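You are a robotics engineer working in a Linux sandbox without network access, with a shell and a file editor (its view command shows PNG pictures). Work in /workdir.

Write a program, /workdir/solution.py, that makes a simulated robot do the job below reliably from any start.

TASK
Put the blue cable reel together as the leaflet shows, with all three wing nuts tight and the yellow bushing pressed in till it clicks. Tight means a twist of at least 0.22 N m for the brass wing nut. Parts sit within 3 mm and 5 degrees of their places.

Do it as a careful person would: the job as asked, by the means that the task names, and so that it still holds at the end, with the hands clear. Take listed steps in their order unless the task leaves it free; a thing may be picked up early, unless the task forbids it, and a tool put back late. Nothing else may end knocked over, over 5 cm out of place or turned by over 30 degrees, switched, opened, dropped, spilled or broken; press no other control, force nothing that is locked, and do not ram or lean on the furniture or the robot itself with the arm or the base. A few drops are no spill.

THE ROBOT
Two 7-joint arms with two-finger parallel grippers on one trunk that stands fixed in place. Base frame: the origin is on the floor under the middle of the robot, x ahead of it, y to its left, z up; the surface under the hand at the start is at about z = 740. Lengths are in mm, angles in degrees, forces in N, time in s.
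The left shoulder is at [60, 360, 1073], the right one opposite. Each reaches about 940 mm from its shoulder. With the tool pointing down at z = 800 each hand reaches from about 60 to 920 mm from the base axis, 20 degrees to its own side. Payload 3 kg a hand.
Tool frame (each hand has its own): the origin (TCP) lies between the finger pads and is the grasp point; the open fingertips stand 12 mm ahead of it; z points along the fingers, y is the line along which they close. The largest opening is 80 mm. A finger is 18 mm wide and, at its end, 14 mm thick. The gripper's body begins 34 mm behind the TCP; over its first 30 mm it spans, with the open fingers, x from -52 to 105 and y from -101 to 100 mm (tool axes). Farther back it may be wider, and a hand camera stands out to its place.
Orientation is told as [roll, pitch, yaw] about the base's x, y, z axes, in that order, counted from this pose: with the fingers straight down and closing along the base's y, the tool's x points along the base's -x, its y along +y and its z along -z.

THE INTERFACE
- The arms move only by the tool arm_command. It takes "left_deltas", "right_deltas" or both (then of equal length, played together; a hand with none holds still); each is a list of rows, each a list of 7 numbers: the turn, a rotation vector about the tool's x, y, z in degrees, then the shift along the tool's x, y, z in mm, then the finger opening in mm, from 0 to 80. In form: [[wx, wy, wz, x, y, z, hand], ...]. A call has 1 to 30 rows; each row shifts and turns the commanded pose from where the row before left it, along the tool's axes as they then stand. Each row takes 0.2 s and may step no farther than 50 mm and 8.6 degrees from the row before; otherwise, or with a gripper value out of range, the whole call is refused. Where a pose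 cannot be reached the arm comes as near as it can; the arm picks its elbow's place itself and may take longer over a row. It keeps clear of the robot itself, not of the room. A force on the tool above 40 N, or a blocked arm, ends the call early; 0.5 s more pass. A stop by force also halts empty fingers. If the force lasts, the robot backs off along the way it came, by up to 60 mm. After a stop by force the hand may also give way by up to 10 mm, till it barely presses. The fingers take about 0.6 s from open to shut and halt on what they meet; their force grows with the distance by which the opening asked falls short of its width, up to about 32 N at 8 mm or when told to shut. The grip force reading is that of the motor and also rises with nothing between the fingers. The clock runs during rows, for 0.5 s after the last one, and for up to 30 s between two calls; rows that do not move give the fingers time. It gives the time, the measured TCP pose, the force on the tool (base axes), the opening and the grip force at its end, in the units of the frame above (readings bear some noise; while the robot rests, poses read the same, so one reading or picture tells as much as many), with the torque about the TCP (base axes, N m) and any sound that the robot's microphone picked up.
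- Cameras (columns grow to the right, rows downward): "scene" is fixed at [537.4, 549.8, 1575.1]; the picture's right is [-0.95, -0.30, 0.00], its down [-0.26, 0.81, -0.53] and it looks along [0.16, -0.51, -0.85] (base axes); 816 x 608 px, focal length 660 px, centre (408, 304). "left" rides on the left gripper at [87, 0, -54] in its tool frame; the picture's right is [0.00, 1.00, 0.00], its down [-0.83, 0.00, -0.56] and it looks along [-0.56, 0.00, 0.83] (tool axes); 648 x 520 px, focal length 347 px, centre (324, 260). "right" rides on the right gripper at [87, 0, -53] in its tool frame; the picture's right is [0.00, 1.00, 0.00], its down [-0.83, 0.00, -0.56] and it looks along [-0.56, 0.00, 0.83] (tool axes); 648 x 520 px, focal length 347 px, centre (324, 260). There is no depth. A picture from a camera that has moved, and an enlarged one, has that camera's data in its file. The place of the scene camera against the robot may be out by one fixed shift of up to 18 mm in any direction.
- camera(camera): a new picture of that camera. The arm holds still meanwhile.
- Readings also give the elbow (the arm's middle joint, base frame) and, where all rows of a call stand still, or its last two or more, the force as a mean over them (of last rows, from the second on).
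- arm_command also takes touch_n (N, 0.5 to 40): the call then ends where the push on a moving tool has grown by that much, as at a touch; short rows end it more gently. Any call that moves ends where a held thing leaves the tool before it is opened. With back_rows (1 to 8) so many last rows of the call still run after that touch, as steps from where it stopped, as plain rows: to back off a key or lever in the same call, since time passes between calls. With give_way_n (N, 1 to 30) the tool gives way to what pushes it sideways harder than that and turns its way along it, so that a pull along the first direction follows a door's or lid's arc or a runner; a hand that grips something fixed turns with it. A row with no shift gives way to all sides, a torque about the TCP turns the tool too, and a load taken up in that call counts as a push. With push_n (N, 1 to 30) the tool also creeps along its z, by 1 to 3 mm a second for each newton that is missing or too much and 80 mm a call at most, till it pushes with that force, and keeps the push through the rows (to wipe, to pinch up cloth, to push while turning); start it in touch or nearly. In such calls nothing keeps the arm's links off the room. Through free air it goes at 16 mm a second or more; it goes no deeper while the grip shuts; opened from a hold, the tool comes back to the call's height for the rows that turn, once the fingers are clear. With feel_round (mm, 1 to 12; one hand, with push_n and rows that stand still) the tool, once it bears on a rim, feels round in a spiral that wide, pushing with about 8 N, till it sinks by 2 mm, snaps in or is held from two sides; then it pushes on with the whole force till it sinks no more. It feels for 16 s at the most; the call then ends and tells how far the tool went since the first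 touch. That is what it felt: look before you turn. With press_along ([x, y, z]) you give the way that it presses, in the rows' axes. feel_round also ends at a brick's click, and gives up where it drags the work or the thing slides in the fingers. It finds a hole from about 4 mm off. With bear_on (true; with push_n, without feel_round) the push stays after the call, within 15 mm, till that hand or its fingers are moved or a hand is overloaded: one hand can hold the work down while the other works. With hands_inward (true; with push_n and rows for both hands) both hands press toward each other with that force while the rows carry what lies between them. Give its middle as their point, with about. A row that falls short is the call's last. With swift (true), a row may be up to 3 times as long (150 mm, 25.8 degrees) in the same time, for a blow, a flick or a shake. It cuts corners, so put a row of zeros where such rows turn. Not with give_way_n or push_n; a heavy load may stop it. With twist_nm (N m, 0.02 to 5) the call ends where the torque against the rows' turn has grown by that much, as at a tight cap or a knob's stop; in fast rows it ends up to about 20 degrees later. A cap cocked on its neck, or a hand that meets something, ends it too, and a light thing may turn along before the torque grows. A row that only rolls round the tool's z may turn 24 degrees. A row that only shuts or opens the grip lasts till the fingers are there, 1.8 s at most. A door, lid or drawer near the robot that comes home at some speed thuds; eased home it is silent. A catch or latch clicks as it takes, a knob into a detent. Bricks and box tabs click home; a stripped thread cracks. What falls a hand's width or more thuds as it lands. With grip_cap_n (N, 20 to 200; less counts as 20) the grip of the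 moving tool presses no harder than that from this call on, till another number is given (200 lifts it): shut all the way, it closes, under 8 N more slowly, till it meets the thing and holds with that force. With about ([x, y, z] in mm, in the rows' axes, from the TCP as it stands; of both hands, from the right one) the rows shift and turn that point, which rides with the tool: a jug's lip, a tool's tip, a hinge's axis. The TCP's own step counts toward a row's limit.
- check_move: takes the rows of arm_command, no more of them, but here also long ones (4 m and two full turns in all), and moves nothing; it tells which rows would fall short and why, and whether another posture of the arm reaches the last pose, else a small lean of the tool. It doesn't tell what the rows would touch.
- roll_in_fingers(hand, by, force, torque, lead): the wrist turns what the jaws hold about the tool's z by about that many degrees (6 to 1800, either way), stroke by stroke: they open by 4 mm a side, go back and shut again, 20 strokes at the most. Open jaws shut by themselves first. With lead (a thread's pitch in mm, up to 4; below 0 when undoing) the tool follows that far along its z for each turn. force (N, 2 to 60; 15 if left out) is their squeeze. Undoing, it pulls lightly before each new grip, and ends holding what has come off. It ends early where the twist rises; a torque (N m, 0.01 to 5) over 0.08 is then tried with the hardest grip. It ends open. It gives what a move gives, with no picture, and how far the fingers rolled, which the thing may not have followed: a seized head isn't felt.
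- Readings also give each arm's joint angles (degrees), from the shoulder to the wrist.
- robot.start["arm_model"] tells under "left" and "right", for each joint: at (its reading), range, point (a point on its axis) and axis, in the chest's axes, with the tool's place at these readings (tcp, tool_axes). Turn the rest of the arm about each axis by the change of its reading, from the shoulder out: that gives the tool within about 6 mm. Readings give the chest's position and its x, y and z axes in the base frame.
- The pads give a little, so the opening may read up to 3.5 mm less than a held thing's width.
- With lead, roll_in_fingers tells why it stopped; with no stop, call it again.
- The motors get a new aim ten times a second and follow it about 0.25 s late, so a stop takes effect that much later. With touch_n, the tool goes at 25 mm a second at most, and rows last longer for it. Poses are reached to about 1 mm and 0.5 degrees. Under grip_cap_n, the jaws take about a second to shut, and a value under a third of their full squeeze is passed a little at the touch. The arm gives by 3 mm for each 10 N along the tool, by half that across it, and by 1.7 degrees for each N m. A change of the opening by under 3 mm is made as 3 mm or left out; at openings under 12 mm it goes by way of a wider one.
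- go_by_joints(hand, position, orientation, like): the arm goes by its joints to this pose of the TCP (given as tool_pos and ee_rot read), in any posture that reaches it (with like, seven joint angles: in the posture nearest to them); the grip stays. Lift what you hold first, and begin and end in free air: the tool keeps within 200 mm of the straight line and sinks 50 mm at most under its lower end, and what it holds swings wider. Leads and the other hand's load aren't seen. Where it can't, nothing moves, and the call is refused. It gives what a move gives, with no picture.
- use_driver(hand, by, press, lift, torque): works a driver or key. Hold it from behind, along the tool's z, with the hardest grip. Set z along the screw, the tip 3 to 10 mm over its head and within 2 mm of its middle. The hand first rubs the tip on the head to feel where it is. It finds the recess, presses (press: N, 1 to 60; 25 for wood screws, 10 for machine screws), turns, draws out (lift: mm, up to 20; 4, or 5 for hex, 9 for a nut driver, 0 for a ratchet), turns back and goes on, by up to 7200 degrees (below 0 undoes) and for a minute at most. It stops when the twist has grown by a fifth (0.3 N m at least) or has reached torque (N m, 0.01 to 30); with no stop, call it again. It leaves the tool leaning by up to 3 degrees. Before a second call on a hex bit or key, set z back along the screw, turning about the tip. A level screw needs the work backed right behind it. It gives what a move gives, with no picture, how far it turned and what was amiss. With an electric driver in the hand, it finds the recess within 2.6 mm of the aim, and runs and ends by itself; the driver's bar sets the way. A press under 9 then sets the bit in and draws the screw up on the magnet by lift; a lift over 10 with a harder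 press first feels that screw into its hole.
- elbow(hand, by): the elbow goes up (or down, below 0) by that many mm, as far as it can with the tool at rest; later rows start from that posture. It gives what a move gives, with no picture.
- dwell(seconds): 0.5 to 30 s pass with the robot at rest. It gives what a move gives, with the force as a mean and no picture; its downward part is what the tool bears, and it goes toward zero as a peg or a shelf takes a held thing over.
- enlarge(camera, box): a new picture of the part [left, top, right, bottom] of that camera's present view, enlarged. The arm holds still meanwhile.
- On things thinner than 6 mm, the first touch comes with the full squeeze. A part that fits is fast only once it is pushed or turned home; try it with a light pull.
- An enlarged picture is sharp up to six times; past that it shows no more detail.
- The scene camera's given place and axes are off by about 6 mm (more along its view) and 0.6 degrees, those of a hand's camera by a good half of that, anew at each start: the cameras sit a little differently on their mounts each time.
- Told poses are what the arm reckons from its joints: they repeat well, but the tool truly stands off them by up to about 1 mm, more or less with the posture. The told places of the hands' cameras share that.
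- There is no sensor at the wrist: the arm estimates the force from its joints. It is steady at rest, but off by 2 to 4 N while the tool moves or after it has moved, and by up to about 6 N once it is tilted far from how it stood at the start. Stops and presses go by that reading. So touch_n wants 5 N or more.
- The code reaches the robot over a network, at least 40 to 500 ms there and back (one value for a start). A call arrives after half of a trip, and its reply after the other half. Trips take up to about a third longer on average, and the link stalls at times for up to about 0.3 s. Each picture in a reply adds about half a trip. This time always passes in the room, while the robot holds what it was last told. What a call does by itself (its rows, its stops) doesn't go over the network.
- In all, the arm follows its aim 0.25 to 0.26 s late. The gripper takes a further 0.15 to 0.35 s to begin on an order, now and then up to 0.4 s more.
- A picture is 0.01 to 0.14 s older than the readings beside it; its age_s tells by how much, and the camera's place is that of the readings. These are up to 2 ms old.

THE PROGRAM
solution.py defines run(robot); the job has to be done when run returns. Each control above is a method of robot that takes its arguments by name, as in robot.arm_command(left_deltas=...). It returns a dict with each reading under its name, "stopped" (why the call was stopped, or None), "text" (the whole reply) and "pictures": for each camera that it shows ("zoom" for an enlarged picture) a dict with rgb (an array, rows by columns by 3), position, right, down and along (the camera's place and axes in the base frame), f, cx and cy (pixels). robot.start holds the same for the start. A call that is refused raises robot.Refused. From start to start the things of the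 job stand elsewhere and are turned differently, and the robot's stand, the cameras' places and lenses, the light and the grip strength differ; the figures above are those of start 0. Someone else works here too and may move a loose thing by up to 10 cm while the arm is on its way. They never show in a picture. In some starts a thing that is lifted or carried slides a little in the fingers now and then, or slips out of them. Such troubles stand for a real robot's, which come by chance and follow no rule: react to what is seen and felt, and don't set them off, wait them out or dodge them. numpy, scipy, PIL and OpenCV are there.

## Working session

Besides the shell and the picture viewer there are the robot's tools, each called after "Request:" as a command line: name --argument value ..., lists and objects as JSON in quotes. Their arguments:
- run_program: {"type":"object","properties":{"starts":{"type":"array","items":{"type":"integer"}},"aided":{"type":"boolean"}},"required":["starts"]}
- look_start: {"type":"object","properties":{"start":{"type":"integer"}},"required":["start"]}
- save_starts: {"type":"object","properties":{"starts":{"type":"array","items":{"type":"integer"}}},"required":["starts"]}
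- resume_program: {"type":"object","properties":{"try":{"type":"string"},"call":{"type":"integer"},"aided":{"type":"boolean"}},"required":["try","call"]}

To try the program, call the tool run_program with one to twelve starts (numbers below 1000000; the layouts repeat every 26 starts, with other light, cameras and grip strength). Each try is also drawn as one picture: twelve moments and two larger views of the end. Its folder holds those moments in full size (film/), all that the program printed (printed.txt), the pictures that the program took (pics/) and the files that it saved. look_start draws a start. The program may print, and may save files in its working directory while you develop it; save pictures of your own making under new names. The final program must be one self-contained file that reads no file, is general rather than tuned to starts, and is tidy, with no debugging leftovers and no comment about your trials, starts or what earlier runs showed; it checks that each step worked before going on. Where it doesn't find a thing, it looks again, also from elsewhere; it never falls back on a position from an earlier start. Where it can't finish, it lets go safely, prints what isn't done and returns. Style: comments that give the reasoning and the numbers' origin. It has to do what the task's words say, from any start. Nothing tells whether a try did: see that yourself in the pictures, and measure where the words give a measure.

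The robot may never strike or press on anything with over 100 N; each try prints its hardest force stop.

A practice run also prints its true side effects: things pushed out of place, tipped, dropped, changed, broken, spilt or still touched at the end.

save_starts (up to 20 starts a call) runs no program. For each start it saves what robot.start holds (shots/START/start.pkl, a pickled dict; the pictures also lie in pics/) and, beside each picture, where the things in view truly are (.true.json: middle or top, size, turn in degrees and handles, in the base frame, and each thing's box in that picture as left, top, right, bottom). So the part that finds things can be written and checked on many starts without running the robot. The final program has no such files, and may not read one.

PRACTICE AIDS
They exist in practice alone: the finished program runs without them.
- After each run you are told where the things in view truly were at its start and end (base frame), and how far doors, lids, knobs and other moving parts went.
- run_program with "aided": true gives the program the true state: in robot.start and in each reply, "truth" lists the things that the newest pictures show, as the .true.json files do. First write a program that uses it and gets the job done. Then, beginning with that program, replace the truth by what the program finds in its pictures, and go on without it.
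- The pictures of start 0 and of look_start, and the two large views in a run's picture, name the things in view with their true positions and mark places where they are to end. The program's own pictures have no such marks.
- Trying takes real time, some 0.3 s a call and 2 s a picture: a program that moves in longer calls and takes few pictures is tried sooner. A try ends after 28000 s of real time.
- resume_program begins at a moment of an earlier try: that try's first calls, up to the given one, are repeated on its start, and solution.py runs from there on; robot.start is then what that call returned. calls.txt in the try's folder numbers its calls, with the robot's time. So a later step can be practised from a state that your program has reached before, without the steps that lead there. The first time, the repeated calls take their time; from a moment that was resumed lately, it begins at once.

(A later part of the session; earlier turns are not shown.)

```bash
cd /workdir && cat src/d_arm.py dev/wrap.py dev/res.sh dev/brief.sh dev/state.py dev/x3.py
```

```text
# ---------------------------------------------------------------- moving

CRUISE = 930.0      # TCP height at which the empty hand clears the finished reel by 40 mm
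REACH = 800.0       # level reach from a shoulder with the fingers down, from the task's figures


def hand_pose(place, yaw, lean=np.zeros(3)):
    """The tool pointing down at a yaw, then leaned by a level rotation vector. The camera looks along the yaw."""
    return nudge(*place, *lean) @ nudge(rz=yaw) @ DOWN


def yaw_and_lean(tool):
    """The inverse of hand_pose."""
    axis = np.cross(UP, -tool[:3, 2])
    lean = axis / (norm(axis) + 1e-12) * tilt(tool)
    return heading((nudge(0, 0, 0, *-lean) @ tool @ DOWN)[:3, 0]), lean


def is_clear(tool, opening, obstacles, margin=4.0):
    """Whether the hand, and the room behind it, is clear of the table and the obstacles."""
    return (apply(tool, under_hand(opening))[:, 2].min() > TABLE + 0.9
            and not any(in_hand(apply(inv(tool) @ pose, cloud(part)), opening, margin).any()
                        for part, pose in obstacles if apart(pose, tool) < part.radius + 220))


class Relief:
    """The height of the tallest obstacle within 6 mm of each place, on a 2 mm grid."""

    def __init__(self, obstacles):
        self.heights = np.full(np.diff(REGION, axis=0)[0] // 2, TABLE, np.float32)
        for part, pose in obstacles:
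            points = apply(pose, cloud(part))
            np.maximum.at(self.heights, self.cells(points), points[:, 2])
        self.heights = cv2.dilate(self.heights, cv2.getStructuringElement(cv2.MORPH_ELLIPSE, (7, 7)))

    def cells(self, points):
        return tuple(np.clip((points[..., k] - REGION[0, k]) / 2, 0, size - 1).astype(int)
                     for k, size in enumerate(self.heights.shape))

    def lift(self, points):
        """How far these points have to be raised to pass over everything."""
        return (self.heights[self.cells(points)] - points[..., 2]).max()


class Arm:
    def __init__(self, robot, side):
        self.robot, self.side = robot, side
        self.outward = 1 if side == "left" else -1
        self.shoulder = nudge(60, 360 * self.outward, 1073)
        self.mount = np.eye(4)              # the camera's true place against its told one
        self.doubt = 4.0                    # how far that may be out, until it is calibrated
        self.grip = 80.0
        self.thing = self.hold = None       # what is in the fingers, and how it was taken
        self.held = None                    # its pose in the tool's frame
        self.note(robot.start)
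        self.aim = self.pose                # where the next row starts from

    def note(self, reply):
        self.pose = nudge(*reply[self.side + "_tool_pos"])
        self.pose[:3, :3] = Rotation.from_euler("xyz", reply[self.side + "_ee_rot"], degrees=True).as_matrix()
        self.pose = self.pose @ DOWN
        self.width = reply[self.side + "_grip_width"]
        self.squeeze = reply[self.side + "_grasp_force"]
        self.force = np.array(reply[self.side + "_force"])

    def wrist(self, tool):
        """The last joint's angle from the middle of its range: it follows the yaw less the arm's bearing."""
        bearing = heading(tool[:3, 3] - self.shoulder[:3, 3])
        return wrap(yaw_and_lean(tool)[0] - bearing + 45 * self.outward)

    def stretch(self, tool):
        """How far a pose is beyond reach: the wrist lies 210 mm behind the TCP and 88 mm to any side."""
        x, y, z = apply(inv(tool), self.shoulder[:3, 3])
        return np.hypot(np.hypot(x, y) - 88, z + 210) - (REACH - 86)

    def path(self, start, goal, step=45.0, turn=8.0, count=None):
        """Poses on a straight line, turning the way round that avoids the wrist's stop."""
        (yaw, lean), (goal_yaw, goal_lean) = yaw_and_lean(start), yaw_and_lean(goal)
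        swing = self.wrist(goal) - self.wrist(start)
        swing += wrap(goal_yaw - yaw - swing)
        shift = goal[:3, 3] - start[:3, 3]
        count = count or int(max(norm(shift) / step, np.hypot(swing, norm(goal_lean - lean)) / turn) - 1e-6) + 1
        return [hand_pose(start[:3, 3] + shift * part, yaw + swing * part, lean + (goal_lean - lean) * part)
                for part in np.arange(1, count + 1) / count]

    def through(self, goals, step, turn):
        return [pose for start, goal in zip([self.aim, *goals], goals) for pose in self.path(start, goal, step, turn)]

    def rows(self, poses):
        steps = [inv(a) @ b for a, b in zip([self.aim] + poses, poses)]
        return [[*np.round([*turn_of(step), *step[:3, 3]], 4).tolist(), float(self.grip)] for step in steps]

    def command(self, rows, **options):
        """Plays rows; the reply's text covers all the calls that this takes."""
        text = ""
        for first in range(0, len(rows), 30):
            reply = self.robot.arm_command(**{self.side + "_deltas": rows[first:first + 30]}, **options)
            self.note(reply)
            text += reply["text"]
            if reply["stopped"] or "out of reach" in reply["text"]:
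                break
        return {**reply, "text": text}

    def move(self, *goals, grip=None, step=45.0, turn=8.0, rest=0, **options):
        """Straight moves through the goals, followed by rest rows. Returns the robot's reply."""
        goals = goals or [self.aim]
        goal = goals[-1]
        self.grip = self.grip if grip is None else grip
        way = inv(self.aim) @ goal
        reply = self.command(self.rows(self.through(goals, step, turn) + [goal] * rest), **options)
        miss = inv(goal) @ self.pose
        if reply["stopped"] or "out of reach" in reply["text"] or "push_n" in options:
            self.aim = self.pose
        elif norm(way[:3, 3]) > 3 or norm(turn_of(way)) > 3:
            # Part of the miss is lasting, more so after a long way; the next move makes up for that part.
            self.aim = goal @ nudge(*miss[:3, 3] * (0.8 if norm(way[:3, 3]) > 60 else 0.35), *0.3 * turn_of(miss))
        else:
            self.aim = goal
        if self.thing:
            self.thing.pose = self.pose @ self.held
            if self.width < 1.5 or "left the tool" in reply["text"]:
                lost, self.thing = self.thing, None
                raise Astray(lost)
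        return reply

    def go(self, *goals, **options):
        """A move through free air, which has to arrive."""
        reply = self.move(*goals, **options)
        miss = inv(goals[-1]) @ self.pose
        if norm(miss[:3, 3]) > 6 or norm(turn_of(miss)) > 4:
            raise Stuck(f"the {self.side} hand did not get to {goals[-1][:3, 3].round()}: {reply['stopped'] or 'out of reach'}")

    def rise(self, z=CRUISE):
        if self.pose[2, 3] < z - 3:
            self.go(at_height(self.aim, z))

    def travel(self, goal, grip=None):
        """Up, across and down, so that the hand passes over everything on the table."""
        # A leaning hand's body hangs lower than its fingers, and so may what it holds.
        z = CRUISE + 1.5 * max(tilt(goal), tilt(self.aim), 20) - 30 + 45 * bool(self.thing)
        self.rise(z)
        self.go(at_height(goal, max(z, goal[2, 3])), grip=grip, rest=1)
        if goal[2, 3] < z:
            self.go(goal, rest=1)

    def carry(self, goal, obstacles):
        """Takes what is held to a pose, round tall things rather than over them, and no higher than need be."""
        start, end, relief = self.aim, goal @ inv(self.held), Relief(obstacles)
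        load = apply(self.held, cloud(self.thing.part)[:800])
        shapes = np.array([np.vstack([load, under_hand(self.width)]) @ pose[:3, :3].T
                           for pose in [start] + self.path(start, end, count=24)])
        lowest = TABLE - shapes[:, :len(load), 2].min()

        def height(a, b, shapes):
            return relief.lift(np.linspace([*a[:2, 3], 0], [*b[:2, 3], 0], len(shapes))[:, None] + shapes) + 6

        def detours(pose, shape):
            # Only over the strip of the table that the job is known to stand on.
            xs = 600, 800, start[0, 3], end[0, 3]
            vias = [nudge(*length * unit(angle + heading(pose[:3, 0]))) @ pose
                    for length in (45, 100, 160, 220) for angle in around(12)]
            return [(via, height(pose, via, np.array([shape] * 16))) for via in [pose] + vias
                    if min(xs) <= via[0, 3] <= max(xs) and self.stretch(via) <= max(self.stretch(pose), -15)]

        def route(out, back, middle):
            """The corners of three level legs, and their cost: length, weighted by height."""
            heights = np.maximum.accumulate([start[2, 3], out[1], middle, max(back[1], end[2, 3])])
            corners = [at_height(pose, z) for pose, z in zip((start, out[0], out[0], back[0], back[0], end), heights[1:].repeat(2))]
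            points = np.array([pose[:3, 3] for pose in (start, *corners, end)])
            return norm(np.diff(points, axis=0), axis=1) @ (points[1:, 2] / 2 + points[:-1, 2] / 2 - lowest + 20), corners

        best, least = None, np.inf
        pairs = itertools.product(detours(start, shapes[0]), detours(end, shapes[-1]))
        for bound, out, back in sorted(((route(*pair, 0)[0], *pair) for pair in pairs), key=lambda item: item[0]):
            if bound >= least:
                break
            cost, corners = route(out, back, height(out[0], back[0], shapes))
            if cost < least:
                best, least = corners, cost
        # Each rise ends with a row at rest, or the arm would cut the corner.
        self.go(*[best[k] for k in (0, 0, 1, 2, 2, 3, 4, 4, 5)], step=20, turn=7)

    def press(self, depth):
        """Aims that much further down, whatever is in the way."""
        goal = nudge(z=-depth) @ self.aim
        reply = self.command(self.rows([goal, goal]))
        self.aim = self.pose if reply["stopped"] else goal
        return reply

    def reaches(self, *goals):
        """Whether the hand can go through these poses in turn, clear of the robot itself."""
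        rows = self.rows(self.through(goals, 400, 75))[:30]
        return "fall short" not in self.robot.check_move(**{self.side + "_deltas": rows})["text"]

        self.thing = None
        self.move(grip=opening, rest=2)

    def look(self):
        return View(self.robot.camera(camera=self.side)["pictures"][self.side], self)

    def within_reach(self, tool, slack=30):
        """The pose, drawn in towards the shoulder if need be."""
        offset = (tool - self.shoulder)[:2, 3]
        return nudge(*offset * min((REACH - slack) / norm(offset) - 1, 0)) @ tool

    def park(self):
        self.travel(hand_pose((480, 400 * self.outward, 1000), 0))




# ================= DEV WRAPPER =================
import pickle as _pk, sys as _sys, traceback as _tb, time as _time
np.set_printoptions(precision=1,suppress=True,linewidth=220)
_LOG=open('log.txt','w'); _print=print
def _log(*a): _print(*a,file=_LOG,flush=True)
def print(*a): _print(*a); _log(*a)
_T0=_time.time()
_S=dict(n=0,truth={},views=[],fits=[])
_NAMES={'lower flange':'lower reel flange','upper flange':'upper reel flange','axle tube':'axle tube','stave':'barrel stave','wing nut':'brass wing nut','bushing':'axle bushing'}
def _d(T): return '%s y%.1f t%.1f'%(T[:3,3],heading(T[:3,0]),tilt(T))
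def _who(k=2):
    f=_sys._getframe(k); out=[]
    while f and len(out)<2:
        n=f.f_code.co_name
        if n not in('move','go','command','set_grip','rise','travel','<listcomp>','<lambda>','w','look','<genexpr>') and not n.startswith('_'): out.append(n)
        f=f.f_back
    return '<'.join(out)
class _Robot:
    def __init__(s,r): s.r=r; s.start=r.start; s.Refused=r.Refused
    def __getattr__(s,name):
        def w(**kw):
            r=getattr(s.r,name)(**kw); _S['n']+=1; _S['last']=r
            if name=='camera': _S['truth']=r.get('truth',[])
            if name=='check_move' and 'fall short' in r['text']: _log(_S['n'],'check',_who(),r['text'][:130].replace('\n',' '))
            return r
        return w
_cmd=Arm.command
def _command(s,rows,**kw):
    r=_cmd(s,rows,**kw)
    extra=[l for l in r['text'].split('\n') if not l.startswith(('t:','left_','right_','chest','left joints','right joints'))]
    y,l=yaw_and_lean(s.pose)
    if 'thud' in r['text'] or 'left the tool' in r['text']: _print('DROP',_S['n'],_who(),s.pose[:3,3])
    extra=[e.replace('the force on the tool changed by as much as was asked','touch').replace('; the commanded pose is now the measured one','') for e in extra]
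    _log(_S['n'],s.side[0],_who(),s.pose[:3,3],'y%.1f l%.1f'%(y,norm(l)),'f',s.force,'m%.2f'%r[s.side+'_ft_torque'][2],'w',s.width,'g',s.squeeze,'q7 %d'%r[s.side+'_joint angles'][6],'t%d r%d'%(r['t'],_time.time()-_T0),' '.join(extra)[:260])
    return r
Arm.command=_command
_look=Arm.look
def _lk(s):
    v=_look(s); v.n=_S['n']; v.truth=_S['truth']
    _S['views'].append(dict(n=v.n,side=s.side,tool=v.tool,opening=v.opening,truth=v.truth,who=_who(),mount=s.mount)); return v
Arm.look=_lk
def _err(part,T,v):
    ts=[t for t in getattr(v,'truth',[]) if t['name']==_NAMES.get(part.name)]
    if not ts: return ''
    c=apply(T,np.array([-3.9 if part is Stave else 0,0,part.height/2])); t=min(ts,key=lambda t:norm(c-t['centre']))
    ye=wrap(heading(T[:3,0])-t['yaw']-(90 if part is Stave else 0),part.symmetry) if part.symmetry else 0
    return 'ERR %s y%.1f truetilt %s'%(c-t['centre'],ye,t.get('tilt'))
_fit=fit
def fit(part,view,pose,sigma,others=(),frame=None):
    T,sh=_fit(part,view,pose,sigma,others,frame); who=_who(); views=[view]
    if _S['fits'] and _S['fits'][-1]['views']==[view.n] and abs(_S['fits'][-1]['T']-T).max()<.3: return T,sh
    _S['fits'].append(dict(part=part.name,views=[v.n for v in views],T=T,T0=pose,share=sh,who=who,others=[(p.name,q) for p,q in others]))
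    if 'detect' not in who and 'guesses' not in who: _log('    fit',who,part.name,[v.n for v in views],'%.2f'%sh,_d(T),_err(part,T,views[-1]),('inhand %s %s'%((inv(frame)@T)[:3,3],turn_of(inv(frame)@T@inv(pose)@frame)) if frame is not None else ''))
    return T,sh
_fa=Assembly.find_again
def _find_again(s,t):
    _fa(s,t); _log('    FOUND',t.part.name,_d(t.pose),'z2 %.2f xup %.2f'%(t.pose[2,2],t.pose[2,0]),_err(t.part,t.pose,type('v',(),dict(truth=_S['truth']))))
Assembly.find_again=_find_again
_fall=fit_all
def fit_all(part,views,pose,others):
    T,sh=_fall(part,views,pose,others); _S['fits'].append(dict(part=part.name,views=[v.n for v in views],T=T,T0=pose,share=sh,who='all',others=[(p.name,q) for p,q in others]))
    if sh>.45: _log('      all',part.name,'%.2f'%sh,_d(T),_err(part,T,views[-1]))
    return T,sh
_ch=Assembly.choose_hold
def _choose_hold(s,arm,t,holds,targets):
    h,T=_ch(s,arm,t,holds,targets)
    if h: _log('    HOLD',arm.side,t.part.name,'cost %.0f w%.0f lean %.0f -> %.0f'%(h.cost,h.width,tilt(t.pose@h.pose),tilt(T@h.pose)),_d(T))
    return h,T
Assembly.choose_hold=_choose_hold
_cal=calibrate
def calibrate(views,pose):
    T,sh=_cal(views,pose); m=views[0].arm.mount
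    _log('    CAL',views[0].arm.side,'%.2f'%sh,m[:3,3],np.round(turn_of(m),2).tolist(),_d(T),_err(LowerFlange,T,views[-1])); _S['mount_'+views[0].arm.side]=m
    return T,sh
_run=run
def _save(job,name):
    _S.setdefault('states',{})[_S['n']]=dict(name=name,reel=job.reel,fitted=[(p.name,q) for p,q in job.fitted],loose=[(t.part.name,t.pose) for t in job.loose],mounts=[a.mount for a in job.arms],grips=[a.grip for a in job.arms],extra={k:v for k,v in vars(job).items() if k=='stave_side'})
    _log('== STATE',_S['n'],name)
def _load(job,st):
    P={p.name:p for p in(LowerFlange,UpperFlange,Tube,Stave,Nut,Bushing,Comb)}
    job.reel=np.array(st['reel']); job.fitted=[(P[p],np.array(q)) for p,q in st['fitted']]; job.loose=[Thing(P[p],np.array(q)) for p,q in st['loose']]
    for a,m,g in zip(job.arms,st['mounts'],st['grips']): a.mount=np.array(m); a.doubt=.3; a.grip=g; _S['mount_'+a.side]=a.mount
    for k,v in st['extra'].items(): setattr(job,k,v)
for _n in('calibrate_cameras','fit_tube','fit_stave','fit_upper_flange','fit_nut','fit_bushing','recover'):
    def _mk(f,n=_n):
        def g(s,*a):
            try: r=f(s,*a)
            except Astray as e:
                _log('!! ASTRAY',n,e,_d(e.thing.pose),'line',[x.name for x in _tb.extract_tb(e.__traceback__)][1:]); _print('astray',_S['n'],n,e); _save(s,'astray %d'%s.loose.index(e.thing)); raise
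            _save(s,n); return r
        g.__name__='_g'; return g
    setattr(Assembly,_n,_mk(getattr(Assembly,_n)))
def _resume(robot,st):
    job=Assembly(robot); _load(job,st)
    job.survey=job.draw_reel_near=job.calibrate_cameras=lambda: None
    return job
def _truth(arm,*names):
    v=arm.look(); _log('   TRUE',[(t['name'][-5:],t['centre'],t['yaw'],t.get('tilt')) for t in v.truth if any(n in t['name'] for n in names)]); return v
_sg=Arm.set_grip
def _set_grip(s,o):
    _sg(s,o)
    if o==24 and globals().get('TRUTH'): _truth(s,'wing nut','upper')
Arm.set_grip=_set_grip
def run(robot):
    try: globals().get('experiment',_run)(_Robot(robot))
    except Exception: print(_tb.format_exc()[-700:])
    _S.pop('last',None); _pk.dump(_S,open('log.pkl','wb'))
#!/bin/bash
# res.sh RUN CALL [extra python]: builds a solution that goes on from a saved state
cd /workdir; (python3 dev/state.py $1 $2; echo "$3"; cat <<'E2'
def experiment(robot):
    job=_resume(robot,STATE)
    if STATE['name'].startswith('astray'): job.recover(job.loose[int(STATE['name'].split()[1])])
    globals()['Assembly']=lambda r: job
    _run(robot)
E2
) > /tmp/x.py; ./mk.sh dev /tmp/x.py
#!/bin/bash
# brief.sh RUN [regex to keep]
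grep -hE "${2:-FOUND|HOLD|STUCK|FAIL|ASTRAY|STATE|Stopped|DROP|drag_free|thud}" /workdir/runs/$1*/log.txt | sed 's/; the commanded.*//' | cut -c1-${W:-160} | head -${N:-50}
import pickle,sys,glob,numpy as np
S=pickle.load(open(glob.glob('/workdir/runs/%s*/log.pkl'%sys.argv[1])[0],'rb'))['states']
def L(o):
    if isinstance(o,np.ndarray): return np.round(o,6).tolist()
    if isinstance(o,dict): return {k:L(v) for k,v in o.items()}
    if isinstance(o,(list,tuple)): return [L(v) for v in o]
    return o
print('STATE=',repr(L(S[int(sys.argv[2])])))
def _drop(job,thing,z,to,turn=0,lean=0,speed=20):
    arm=job.arm_on(thing.pose[1,3])
    hold,_=job.choose_hold(arm,thing,fitting_holds(thing.part),[thing.pose])
    job.grip(arm,thing,hold)
    to=np.array(to,float); way=to-thing.pose[:2,3]; way/=norm(way)
    start=nudge(*(to-1.5*speed*way),TABLE+z,rx=lean)@nudge(rz=turn if turn else heading(thing.pose[:3,0]))
    arm.carry(start,job.obstacles(thing)); arm.go(start@inv(arm.held))
    rows=arm.rows(arm.path(arm.aim,nudge(*4*speed*way)@arm.aim,speed,8))
    for r in rows: r[6]=min(arm.width+24,80)
    arm.grip=rows[0][6]; arm.thing=None; arm.command(rows); arm.aim=arm.pose
    thing.pose=upright(to,740); job.find_again(thing)
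def _stand(job,t):
    for k in range(4):
        if t.pose[2,2]>.999: break
        try: job.stand_free(t); job.find_again(t)
        except Astray as e: _log('ASTRAY'); job.recover(t)
        except Stuck as e: _log('STUCK',e); break
    _save(job,'stood')
```

```bash
cd /workdir && sed -n 1,400p src/e_job.py
```

```text
# ---------------------------------------------------------------- ways to hold the parts

# pose: the tool in the part's frame; cost: how much worse than the plain hold; opening: to come
# with; width: what the gripper reads when it has the part.
Hold = collections.namedtuple("Hold", "pose cost opening width")

# Near the top, so that the fingertips stay over the neighbours that the part is set between.
PLAIN = {Tube: Hold(hand_pose(83 * UP, 0), 0, 56, 31.8),
         Stave: Hold(hand_pose(92 * UP, 90), 0, 30, 7.2),
         UpperFlange: Hold(hand_pose(29.5 * UP, 0), 0, 70, 44.8),
         Nut: Hold(hand_pose(15.5 * UP, 0), 0, 30, 13.6),
         Bushing: Hold(hand_pose(26 * UP, 0), 0, 64, 39.0)}


def fitting_holds(part):
    """The holds from above in which a part can go into its place."""
    plain = PLAIN[part]
    if part is Stave:
        # Off the middle, or leaning, the hand gets to the back of the comb too.
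        return [plain._replace(pose=nudge(*Stave.axis) @ nudge(rz=offset) @ nudge(*plain.pose[:3, 3] - Stave.axis, ry=across)
                               @ nudge(rz=yaw) @ DOWN @ nudge(ry=along), cost=3 * abs(offset) + 6 * abs(along) + 20 * abs(across))
                for yaw in (-90, 90) for offset in (0, -10, 10) for along in (0, -8, 8, -15, 15) for across in (0, -3, 3, -6, 6)]
    if part is Nut:
        # The pads hold the hub; the wings fit between them up to 30 degrees askew.
        return [plain._replace(pose=nudge(rz=yaw + askew) @ plain.pose, cost=10 * abs(askew))
                for yaw in (0, 180) for askew in (0, -18, 18)]
    return [plain._replace(pose=nudge(rz=yaw) @ plain.pose) for yaw in around(12)]


@functools.lru_cache(None)
def all_holds(part):
    """Also the holds from the side, for a part that lies, leans or is hemmed in."""
    plain = PLAIN[part]
    # Lines along which the pads can close: middle, yaw, opening, width.
    pinches = {Tube: [(z * UP, yaw, plain.opening, plain.width) for z in (80, 55) for yaw in around(12)],
               Stave: [((-5.4, 0, z), yaw, 80, 70.0) for z in (84, 66, 48) for yaw in (0, 180)]
               + [(Stave.axis + 71.5 * unit(offset) + 88 * UP, offset + yaw, 22, plain.width) for offset in (0, -18, 18) for yaw in (-90, 90)],
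               UpperFlange: [],
               Nut: [(5 * UP, yaw, plain.opening, plain.width) for yaw in (0, 180, 20, 160, 200, 340)]
               + [(14 * UP, yaw, 50, 33.0) for yaw in (90, 270)],
               Bushing: [(16 * UP, yaw, plain.opening, plain.width) for yaw in around(24)]}[part]
    small = part.height < 25
    holds = [Hold(hand_pose(middle, yaw) @ nudge(ry=swing) @ nudge(x=aside, z=-back), 50 + abs(swing) + 5 * (back + abs(aside)), opening, width)
             for middle, yaw, opening, width in pinches for back in (0, 3, 6, 8, 10, 12, 14) for aside in ((0, -5, 5) if small else (0,))
             for swing in (0, *np.outer((21, 38, 53, 70, 90, 105, 120, 140, 160, 180)[:5 + 5 * small], (-1, 1)).flat)]

    def bites(hold):
        """Whether the part's whole width lies at least 1.5 mm within the pads' rims."""
        x, y, z = apply(inv(hold.pose), skin(part)[0][::5]).T
        between = y[(abs(x) < 7.5) & (z > -8) & (z < FINGERTIP - 1.5)]
        return len(between) > 0 and np.ptp(between) > hold.width - 1.5

    holds = fitting_holds(part) + list(filter(bites, holds))
    return holds + [hold._replace(pose=end_for_end(part) @ hold.pose) for hold in holds if part in (Stave, Tube)]


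def rests(part):
    """Attitudes in which a part can be let go, the best first: standing, else lying level.

    The small parts right themselves from a tilt of 45 degrees. On its side, a wing nut rests on its
    hub and its wings' tips, tilted by 120 degrees.
    """
    for angle in {Nut: (0, 20, 33, 120, 140), Bushing: (0, 20, 33), UpperFlange: (0,)}.get(part, (0, 90)):
        turns = [nudge(rx=tip) if part is Nut else nudge(ry=tip) for tip in {angle, -angle}]
        turns += [end_for_end(part)] * (part in (Stave, Tube) and angle == 0)
        # The fingertips may come down 3 mm before the part does.
        yield angle, [nudge(*-apply(turn, UP * part.height / 2)[:2], 3 - apply(turn, skin(part)[0])[:, 2].min()) @ turn for turn in turns]


def squared(held, hold):
    """A part's pose in the tool's frame once the pads have turned it flat to them and centred it."""
    normal = held[:3, :3] @ unit(heading(hold.pose[:3, 1]))
    held = nudge(0, 0, 0, *np.degrees(np.cross(normal, (0, 1, 0)))) @ held
    return nudge(y=-apply(held, hold.pose[:3, 3])[1]) @ held


def approach(part, hold):
    """How far back along its fingers the hand has to start, for the tips to be 6 mm short of the part."""
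    points = apply(inv(hold.pose), cloud(part))
    return FINGERTIP + 6 - points[abs(points[:, 0]) < 24, 2].min()


def clicked(reply):
    return re.search("heard:.*(snap|click)", reply["text"])


def about(point, angle):
    """A turn about the vertical through a point."""
    return nudge(*point) @ nudge(rz=angle) @ nudge(*-point)


# ---------------------------------------------------------------- the job

# The least share of a part's edges that has to be met in a picture. Wrong places meet about half.
SURE = {LowerFlange: 0.55, UpperFlange: 0.65, ClosedReel: 0.6, Tube: 0.6, Stave: 0.62, Nut: 0.45, Bushing: 0.5, Rod: 0.4}

FOUND = {UpperFlange: 0.7, Tube: 0.66, Stave: 0.7, Nut: 0.55, Bushing: 0.6}     # the same, of several pictures at once

# Seats in the lower flange's frame, measured on parts pushed into place.
SEATS = {Tube: [nudge(z=17, rz=yaw) for yaw in around(12)],
         Stave: [nudge(z=8, rz=yaw) @ nudge(*-Stave.axis) for yaw in around(6) + 30],
         UpperFlange: [nudge(z=96, rz=yaw) for yaw in around(3)],
         Nut: [nudge(*rod[:2], 111) for rod in LowerFlange.rods],
         Bushing: [nudge(z=115, rz=yaw) for yaw in around(12)]}


class Thing:
    def __init__(self, part, pose):
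        self.part, self.pose = part, pose


class Assembly:
    def __init__(self, robot):
        self.left, self.right = self.arms = Arm(robot, "left"), Arm(robot, "right")
        self.reel = None        # pose of the lower flange
        self.fitted = []        # (part, pose in the lower flange's frame) of all that is in place
        self.loose = []         # the things on the table

    # ---- what is where

    def arm_on(self, side):
        """The hand on the side with that sign of y, with the other one out of its way."""
        arm, other = self.arms if side > 0 else self.arms[::-1]
        if other.pose[1, 3] * other.outward < 390 or other.pose[2, 3] < 990:
            other.park()
        return arm

    def on_reel(self):
        return [(part, self.reel @ pose) for part, pose in self.fitted]

    def obstacles(self, but=None):
        return ([(LowerFlange, self.reel)] + self.on_reel()
                + [(thing.part, thing.pose) for thing in self.loose if thing is not but])

    def things(self, part):
        return [thing for thing in self.loose if thing.part is part]

    def seats(self, part):
        return [pose for kind, pose in self.fitted if kind is part]

    def free_seats(self, part):
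        return [seat for seat in SEATS[part] if all(apart(seat, taken) > 30 for taken in self.seats(part))]

    @staticmethod
    def look_round(arm, place, yaws=(0, -80), back=120, z=1015):
        """Pictures of the table round a place. At yaw 0 it is seen from the robot's side, at -90 from the arm's own."""
        views = []
        for yaw in np.multiply(yaws, arm.outward):
            arm.travel(arm.within_reach(hand_pose((*(place - back * unit(yaw)[:2]), z), yaw), 60), grip=80)
            views.append(arm.look())
        return views

    @staticmethod
    def detect(part, views, count):
        """Up to count standing parts of a kind, the surest first."""
        floor = TABLE + 8 * (part is Stave)     # the comb's base is 8 mm thick
        found = []
        guesses = distinct([guess for view in views for guess in (
            yellow_spots(view, part) if part in (Nut, Bushing) else scan(part, view, floor, min(count + 2, 5)))], 10)
        for guess in guesses:
            # Each picture is fitted on its own, as the cameras need not be calibrated yet. From
            # afar a model is too small to tell anything.
            near = sorted((view for view in views if apart(view.pose, guess) < 300 + part.radius * 1.5
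                           and len(view.visible_edges(part, guess)) > 40), key=lambda view: apart(view.pose, guess))
            fits = sorted((locate(part, view, guess, 10, 9 if part is Stave else 180) for view in near[:3]), key=lambda item: -item[1])
            if fits and (share := np.mean([share for _, share in fits[:2]])) > SURE[part] + 0.1 * (part is Stave):
                found.append((fits[0][0], share))
                if part is Stave:
                    # The staves are as brown as the table, but each one tells where its neighbours stand.
                    guesses[:] = distinct(guesses + [fits[0][0] @ nudge(*step) for step in Comb.steps], 10)
        return distinct([pose for pose, _ in sorted(found, key=lambda item: -item[1])], part.radius)[:count]

    def survey(self):
        """Finds all parts, looking from more places for as long as one is missing."""
        wanted = {LowerFlange: 1, UpperFlange: 1, Tube: 1, Stave: 6, Nut: 3, Bushing: 1}
        found = {part: [] for part in wanted}
        views = []
        for x, y in ((710, 230), (780, 120), (720, 350)):
            for side in (-1, 1):
                views += self.look_round(self.arm_on(side), np.array([x, side * y]))
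            found = {part: found[part] if len(found[part]) == count else self.detect(part, views, count)
                     for part, count in wanted.items()}
            missing = [part.name for part, count in wanted.items() if len(found[part]) < count]
            if not missing:
                break
        else:
            raise Stuck("could not find every " + ", ".join(missing))
        self.reel = found.pop(LowerFlange)[0]
        self.loose = [Thing(part, pose) for part, poses in found.items() for pose in poses]
        middle = np.mean(found[Stave], 0)
        self.loose.append(Thing(Comb, upright(middle[:3, 3], TABLE, heading(middle[:3, 0]))))
        self.stave_side = np.sign(middle[1, 3])

    def guesses(self, thing, views, centre):
        """Poses that the thing might have, in any attitude, within some 140 mm of a place."""
        part, others = thing.part, self.obstacles(thing)
        if part is UpperFlange:
            # It is too broad to rest other than nearly level: low down, or on the staves or rods.
            return [locate(part, view, guess, 10)[0] for view in views[:2] for floor in (0, 12, 100, 114)
                    for guess in scan(part, view, TABLE + floor, 2) if floor < 50 or apart(guess, self.reel) < 100]
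        known = [pose for kind, pose in others if kind is part]
        if part in (Nut, Bushing):
            spots = [spot for floor in (TABLE, TABLE + 111) for spot in distinct([spot for view in views for spot in yellow_spots(view, part, floor)], 12)
                     if (floor > TABLE) == (apart(spot, self.reel) < 120) and apart(spot, nudge(*centre)) < 200]
            spots = [spot for spot in spots if all(apart(spot, pose) > 15 for kind, pose in others if kind in (Nut, Bushing))]
            return [pose for spot in spots for pose in hunt(part, views, spot[None, :3, 3], 10, [])]
        places = grid(120, 40) + (*centre, TABLE)
        relief = Relief([item for item in others if item[0] in (LowerFlange, UpperFlange, Comb)])
        raised = places + np.outer(np.minimum(relief.heights[relief.cells(places)] - TABLE, 16), UP)
        return hunt(part, views, np.unique(np.vstack([places, raised]), axis=0), 20, known)

    def find_again(self, thing):
        """Looks for a thing that is not where it was: there first, then all round. It may have fallen over."""
        part, others = thing.part, self.obstacles(thing)
        for shift in ((0, 0), (0, 0), *170 * unit(around(6) + 30)[:, :2]):
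            centre = np.clip(thing.pose[:2, 3] + shift, (620, -450), (840, 450))
            views = self.look_round(self.arm_on(centre[1]), centre, (40, -35, -110, -185), 55, 970)
            near = [item for item in others if apart(item[1], nudge(*centre)) < 330 and item[0] is not Comb]
            fits = [fit_all(part, views, settled(part, guess), near) for guess in self.guesses(thing, views, centre)]
            for pose, share in sorted(fits, key=lambda item: -item[1] - 0.03 * item[0][2, 2]):
                if share > FOUND[part] and not any(alike(part, pose, other) for kind, other in others if kind is part):
                    thing.pose = settled(part, pose)
                    return
        raise Stuck(f"lost the {part.name}")

    def top_flange(self):
        """The flange by which the reel is seen from above, and its pose in the reel's frame."""
        return (ClosedReel, self.seats(UpperFlange)[0]) if self.seats(UpperFlange) else (LowerFlange, np.eye(4))

    def see_reel(self, view, close=False):
        """Updates the reel's pose from a picture. False if it is not about where it was.

        From close by too little of it is seen to search for it; then it is only trimmed.
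        """
        part, local = self.top_flange()
        others = ([item for item in self.on_reel() if item[0] is not UpperFlange]
                  + [(thing.part, thing.pose) for thing in self.loose if apart(thing.pose, self.reel) < 170])
        if close:
            pose, share = fit(part, view, self.reel @ local, (0.5, 0.5, 0.3, 0, 0, 0.1), others)
        else:
            pose, share = locate(part, view, self.reel @ local, 12, 15, others)
        if share > SURE[part]:
            self.reel = at_height(pose @ inv(local), TABLE)
        return share > SURE[part] - 0.2 * close

    def look_at_reel(self, arm, yaw=0.0, z=975.0):
        """Finds the reel anew from above, also if it has been moved."""
        for _ in range(3):
            arm.travel(arm.within_reach(hand_pose((*(self.reel[:3, 3] - 40 * unit(yaw))[:2], z), yaw)))
            view = arm.look()
            if self.see_reel(view):
                return view
            part, local = self.top_flange()
            for guess in scan(part, view, TABLE + local[2, 3], 2):
                if apart(guess, self.reel) < 150:
                    yaw_before = heading((self.reel @ local)[:3, 0])
                    pose = locate(part, view, guess @ nudge(rz=yaw_before), 12)[0]
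                    self.reel = at_height(pose @ inv(local), TABLE)
                    break
            z += 25
        raise Stuck("lost sight of the reel")

    def check_reel(self, arm):
        """Looks whether the parts on top are within the task's 3 mm and 5 degrees; any other is loose again."""
        doubtful = self.fitted[-1:] if self.seats(UpperFlange) else self.fitted
        for yaw in (0, -70 * arm.outward, -140 * arm.outward):
            view = self.look_at_reel(arm, yaw)
            doubtful = [item for item in doubtful if not self.is_seated(view, *item)]
            if not doubtful:
                return
        self.fitted = [item for item in self.fitted if all(item is not other for other in doubtful)]
        strays = [Thing(part, self.reel @ seat) for part, seat in doubtful]
        self.loose += strays
        for thing in strays:
            self.find_again(thing)

    def is_seated(self, view, part, seat):
        part, goal = ClosedReel if part is UpperFlange else part, self.reel @ seat
        others = [item for item in self.on_reel() if apart(item[1], goal) > 1]
        pose, share = fit(part, view, goal, (2, 2, 2, 1.5, 1.5, 2 if part.symmetry else 0), others)
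        miss = inv(goal) @ pose
        return share > SURE[part] and norm(miss[:3, 3]) < 3 and norm(turn_of(miss)) < 4

    # ---- getting ready

    def best_place(self):
        """Where the reel is in reach of both hands and leaves the most room round the other parts."""
        room = {Nut: 115, Bushing: 75}      # from the rim, for the hand's body beside them
        outlines = [apply(thing.pose, cloud(thing.part)[:2000])[:, :2] for thing in self.loose]

        def cost(place):
            # The farthest wing nut stands some 40 mm beyond the middle.
            total = sum(3 * max(apart(place, arm.shoulder) - (REACH - 50), 0) for arm in self.arms) + 0.1 * apart(place, self.reel)
            way = np.linspace(self.reel[:2, 3], place[:2, 3], 6)
            for thing, points in zip(self.loose, outlines):
                if thing is not self.left.thing and thing is not self.right.thing:
                    gaps = norm(points[:, None] - way, axis=2).min(0) - LowerFlange.radius
                    total += 50 * max(min(15, gaps[0] - 2) - gaps.min(), 0)
                    total += max(room.get(thing.part, -100) - apart(place, thing.pose) + LowerFlange.radius, 0) / 2
            return total

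        # No nearer than x = 670, where the arms still have room to work side by side.
        return min((upright((x, y), TABLE) for x in range(670, 810, 6) for y in range(-60, 81, 6)), key=cost)

    def draw_reel_near(self):
        """Slides the lower flange into the hands' common reach by one of its rods."""
        arm = self.arm_on(self.stave_side)
        for _ in range(3):
            self.look_at_reel(arm)
            shift = (self.best_place() - self.reel)[:3, 3]
            if norm(shift) < 12:
                return
            # Drawn by the leading rod, the flange follows without turning.
            rod = max(apply(self.reel, LowerFlange.rods), key=lambda rod: rod @ shift)
            yaw = heading(rod - self.reel[:3, 3])
            tool = min((hand_pose(rod + 100 * UP, yaw + flip) for flip in (0, 180)), key=lambda t: abs(arm.wrist(t)))
            arm.travel(at_height(tool, TABLE + 150), grip=36)
            before = self.reel
            if not self.see_reel(arm.look()):
                continue
            tool = self.reel @ inv(before) @ tool
            arm.go(at_height(tool, TABLE + 150))
            if not arm.move(tool, step=8, touch_n=8)["stopped"]:
                arm.set_grip(0)
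                if arm.width > 3:
                    arm.move(nudge(*shift) @ arm.aim, step=8, touch_n=12)
                    self.reel = nudge(*(arm.pose - tool)[:2, 3]) @ self.reel
                arm.set_grip(30)
        self.look_at_reel(arm)

    def calibrate_cameras(self):
        for side in (-self.stave_side, self.stave_side):
            arm = self.arm_on(side)
            views = [self.look_at_reel(arm, yaw * arm.outward, z) for yaw, z in ((55, 950), (-25, 975), (-110, 930), (-190, 960))]
            self.reel, share = calibrate(views, self.reel)
            if share < SURE[LowerFlange]:
                raise Stuck(f"the {arm.side} camera's pictures do not agree")

    # ---- taking a part

    def choose_hold(self, arm, thing, holds, targets):
        """The best hold that is clear and in reach where the thing is and at one of the targets, and that target."""
        obstacles = self.obstacles(thing)

        def strain(tool):
            stretch, wrist = arm.stretch(tool), abs(arm.wrist(tool))
            if stretch > 8 or wrist > 170 or tool[2, 2] > -0.05:
                return np.inf
            return 10 * max(stretch + 8, 0) + wrist / 5 + 5 * max(wrist - 145, 0)

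        @functools.lru_cache(None)
        def can_take(index):
            hold = holds[index]
            tool = thing.pose @ hold.pose
            hover = tool @ nudge(z=-approach(thing.part, hold) - 12)
            return (all(is_clear(nudge(z=z) @ pose, hold.opening, obstacles) for z in (0, 40, 80) for pose in (tool, hover))
                    and arm.reaches(at_height(hover, CRUISE), hover, tool))

        ranked = []
        for index, hold in enumerate(holds):
            tool = thing.pose @ hold.pose
            if is_clear(tool, hold.opening, ()) and (first := hold.cost + strain(tool)) < np.inf:
                ranked += [(first + strain(target @ hold.pose), index, target) for target in targets]
        tries = 0
        for cost, index, target in sorted(ranked, key=lambda item: item[0]):
            hold = holds[index]
            if cost < np.inf and tries < 25 and is_clear(target @ hold.pose, hold.width + 10, obstacles, 1) and can_take(index):
                tools = [pose @ hold.pose for pose in (thing.pose, target)]
                if arm.reaches(*[at_height(tool, z) for tool in tools for z in (CRUISE, tool[2, 3], CRUISE)]):
                    return hold, target
                tries += 1
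        return None, None

    def grip(self, arm, thing, hold):
        """Looks closely, grips the thing and lifts it off."""
        part, back = thing.part, approach(thing.part, hold)
        arm.travel(thing.pose @ hold.pose @ nudge(z=-back - 12), grip=hold.opening)
        view, pose = arm.look(), thing.pose
        if pose[2, 2] > 0.9995:
            pose, share = locate(part, view, pose, 12, 16)
            if part is Stave:       # it may lean in the comb
                pose, share = fit(part, view, pose, (1, 1, 0.3, 0.3, 1.5, 2))
        else:
            pose, share = fit(part, view, pose, (1, 1, 0.3, 0.3, 0.3, 1), frame=nudge(*apply(pose, UP * part.height / 2)))
        tool = pose @ hold.pose
        if share < SURE[part] or not is_clear(nudge(z=1) @ tool, hold.opening, self.obstacles(thing), 1):
            raise Astray(thing)
        thing.pose = pose
        arm.go(tool @ nudge(z=-back))
        arm.move(tool, step=5, rest=1, touch_n=8)
        if norm((arm.pose - tool)[:3, 3]) < 3:
            arm.set_grip(0)
            if abs(arm.width - hold.width) < 3.5:
                arm.thing, arm.hold, arm.held = thing, hold, squared(inv(arm.pose) @ pose, hold)
                arm.go(nudge(z=6) @ arm.aim, step=3)
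                return
            arm.set_grip(hold.opening)
        arm.go(tool @ nudge(z=-back))
        raise Astray(thing)
```

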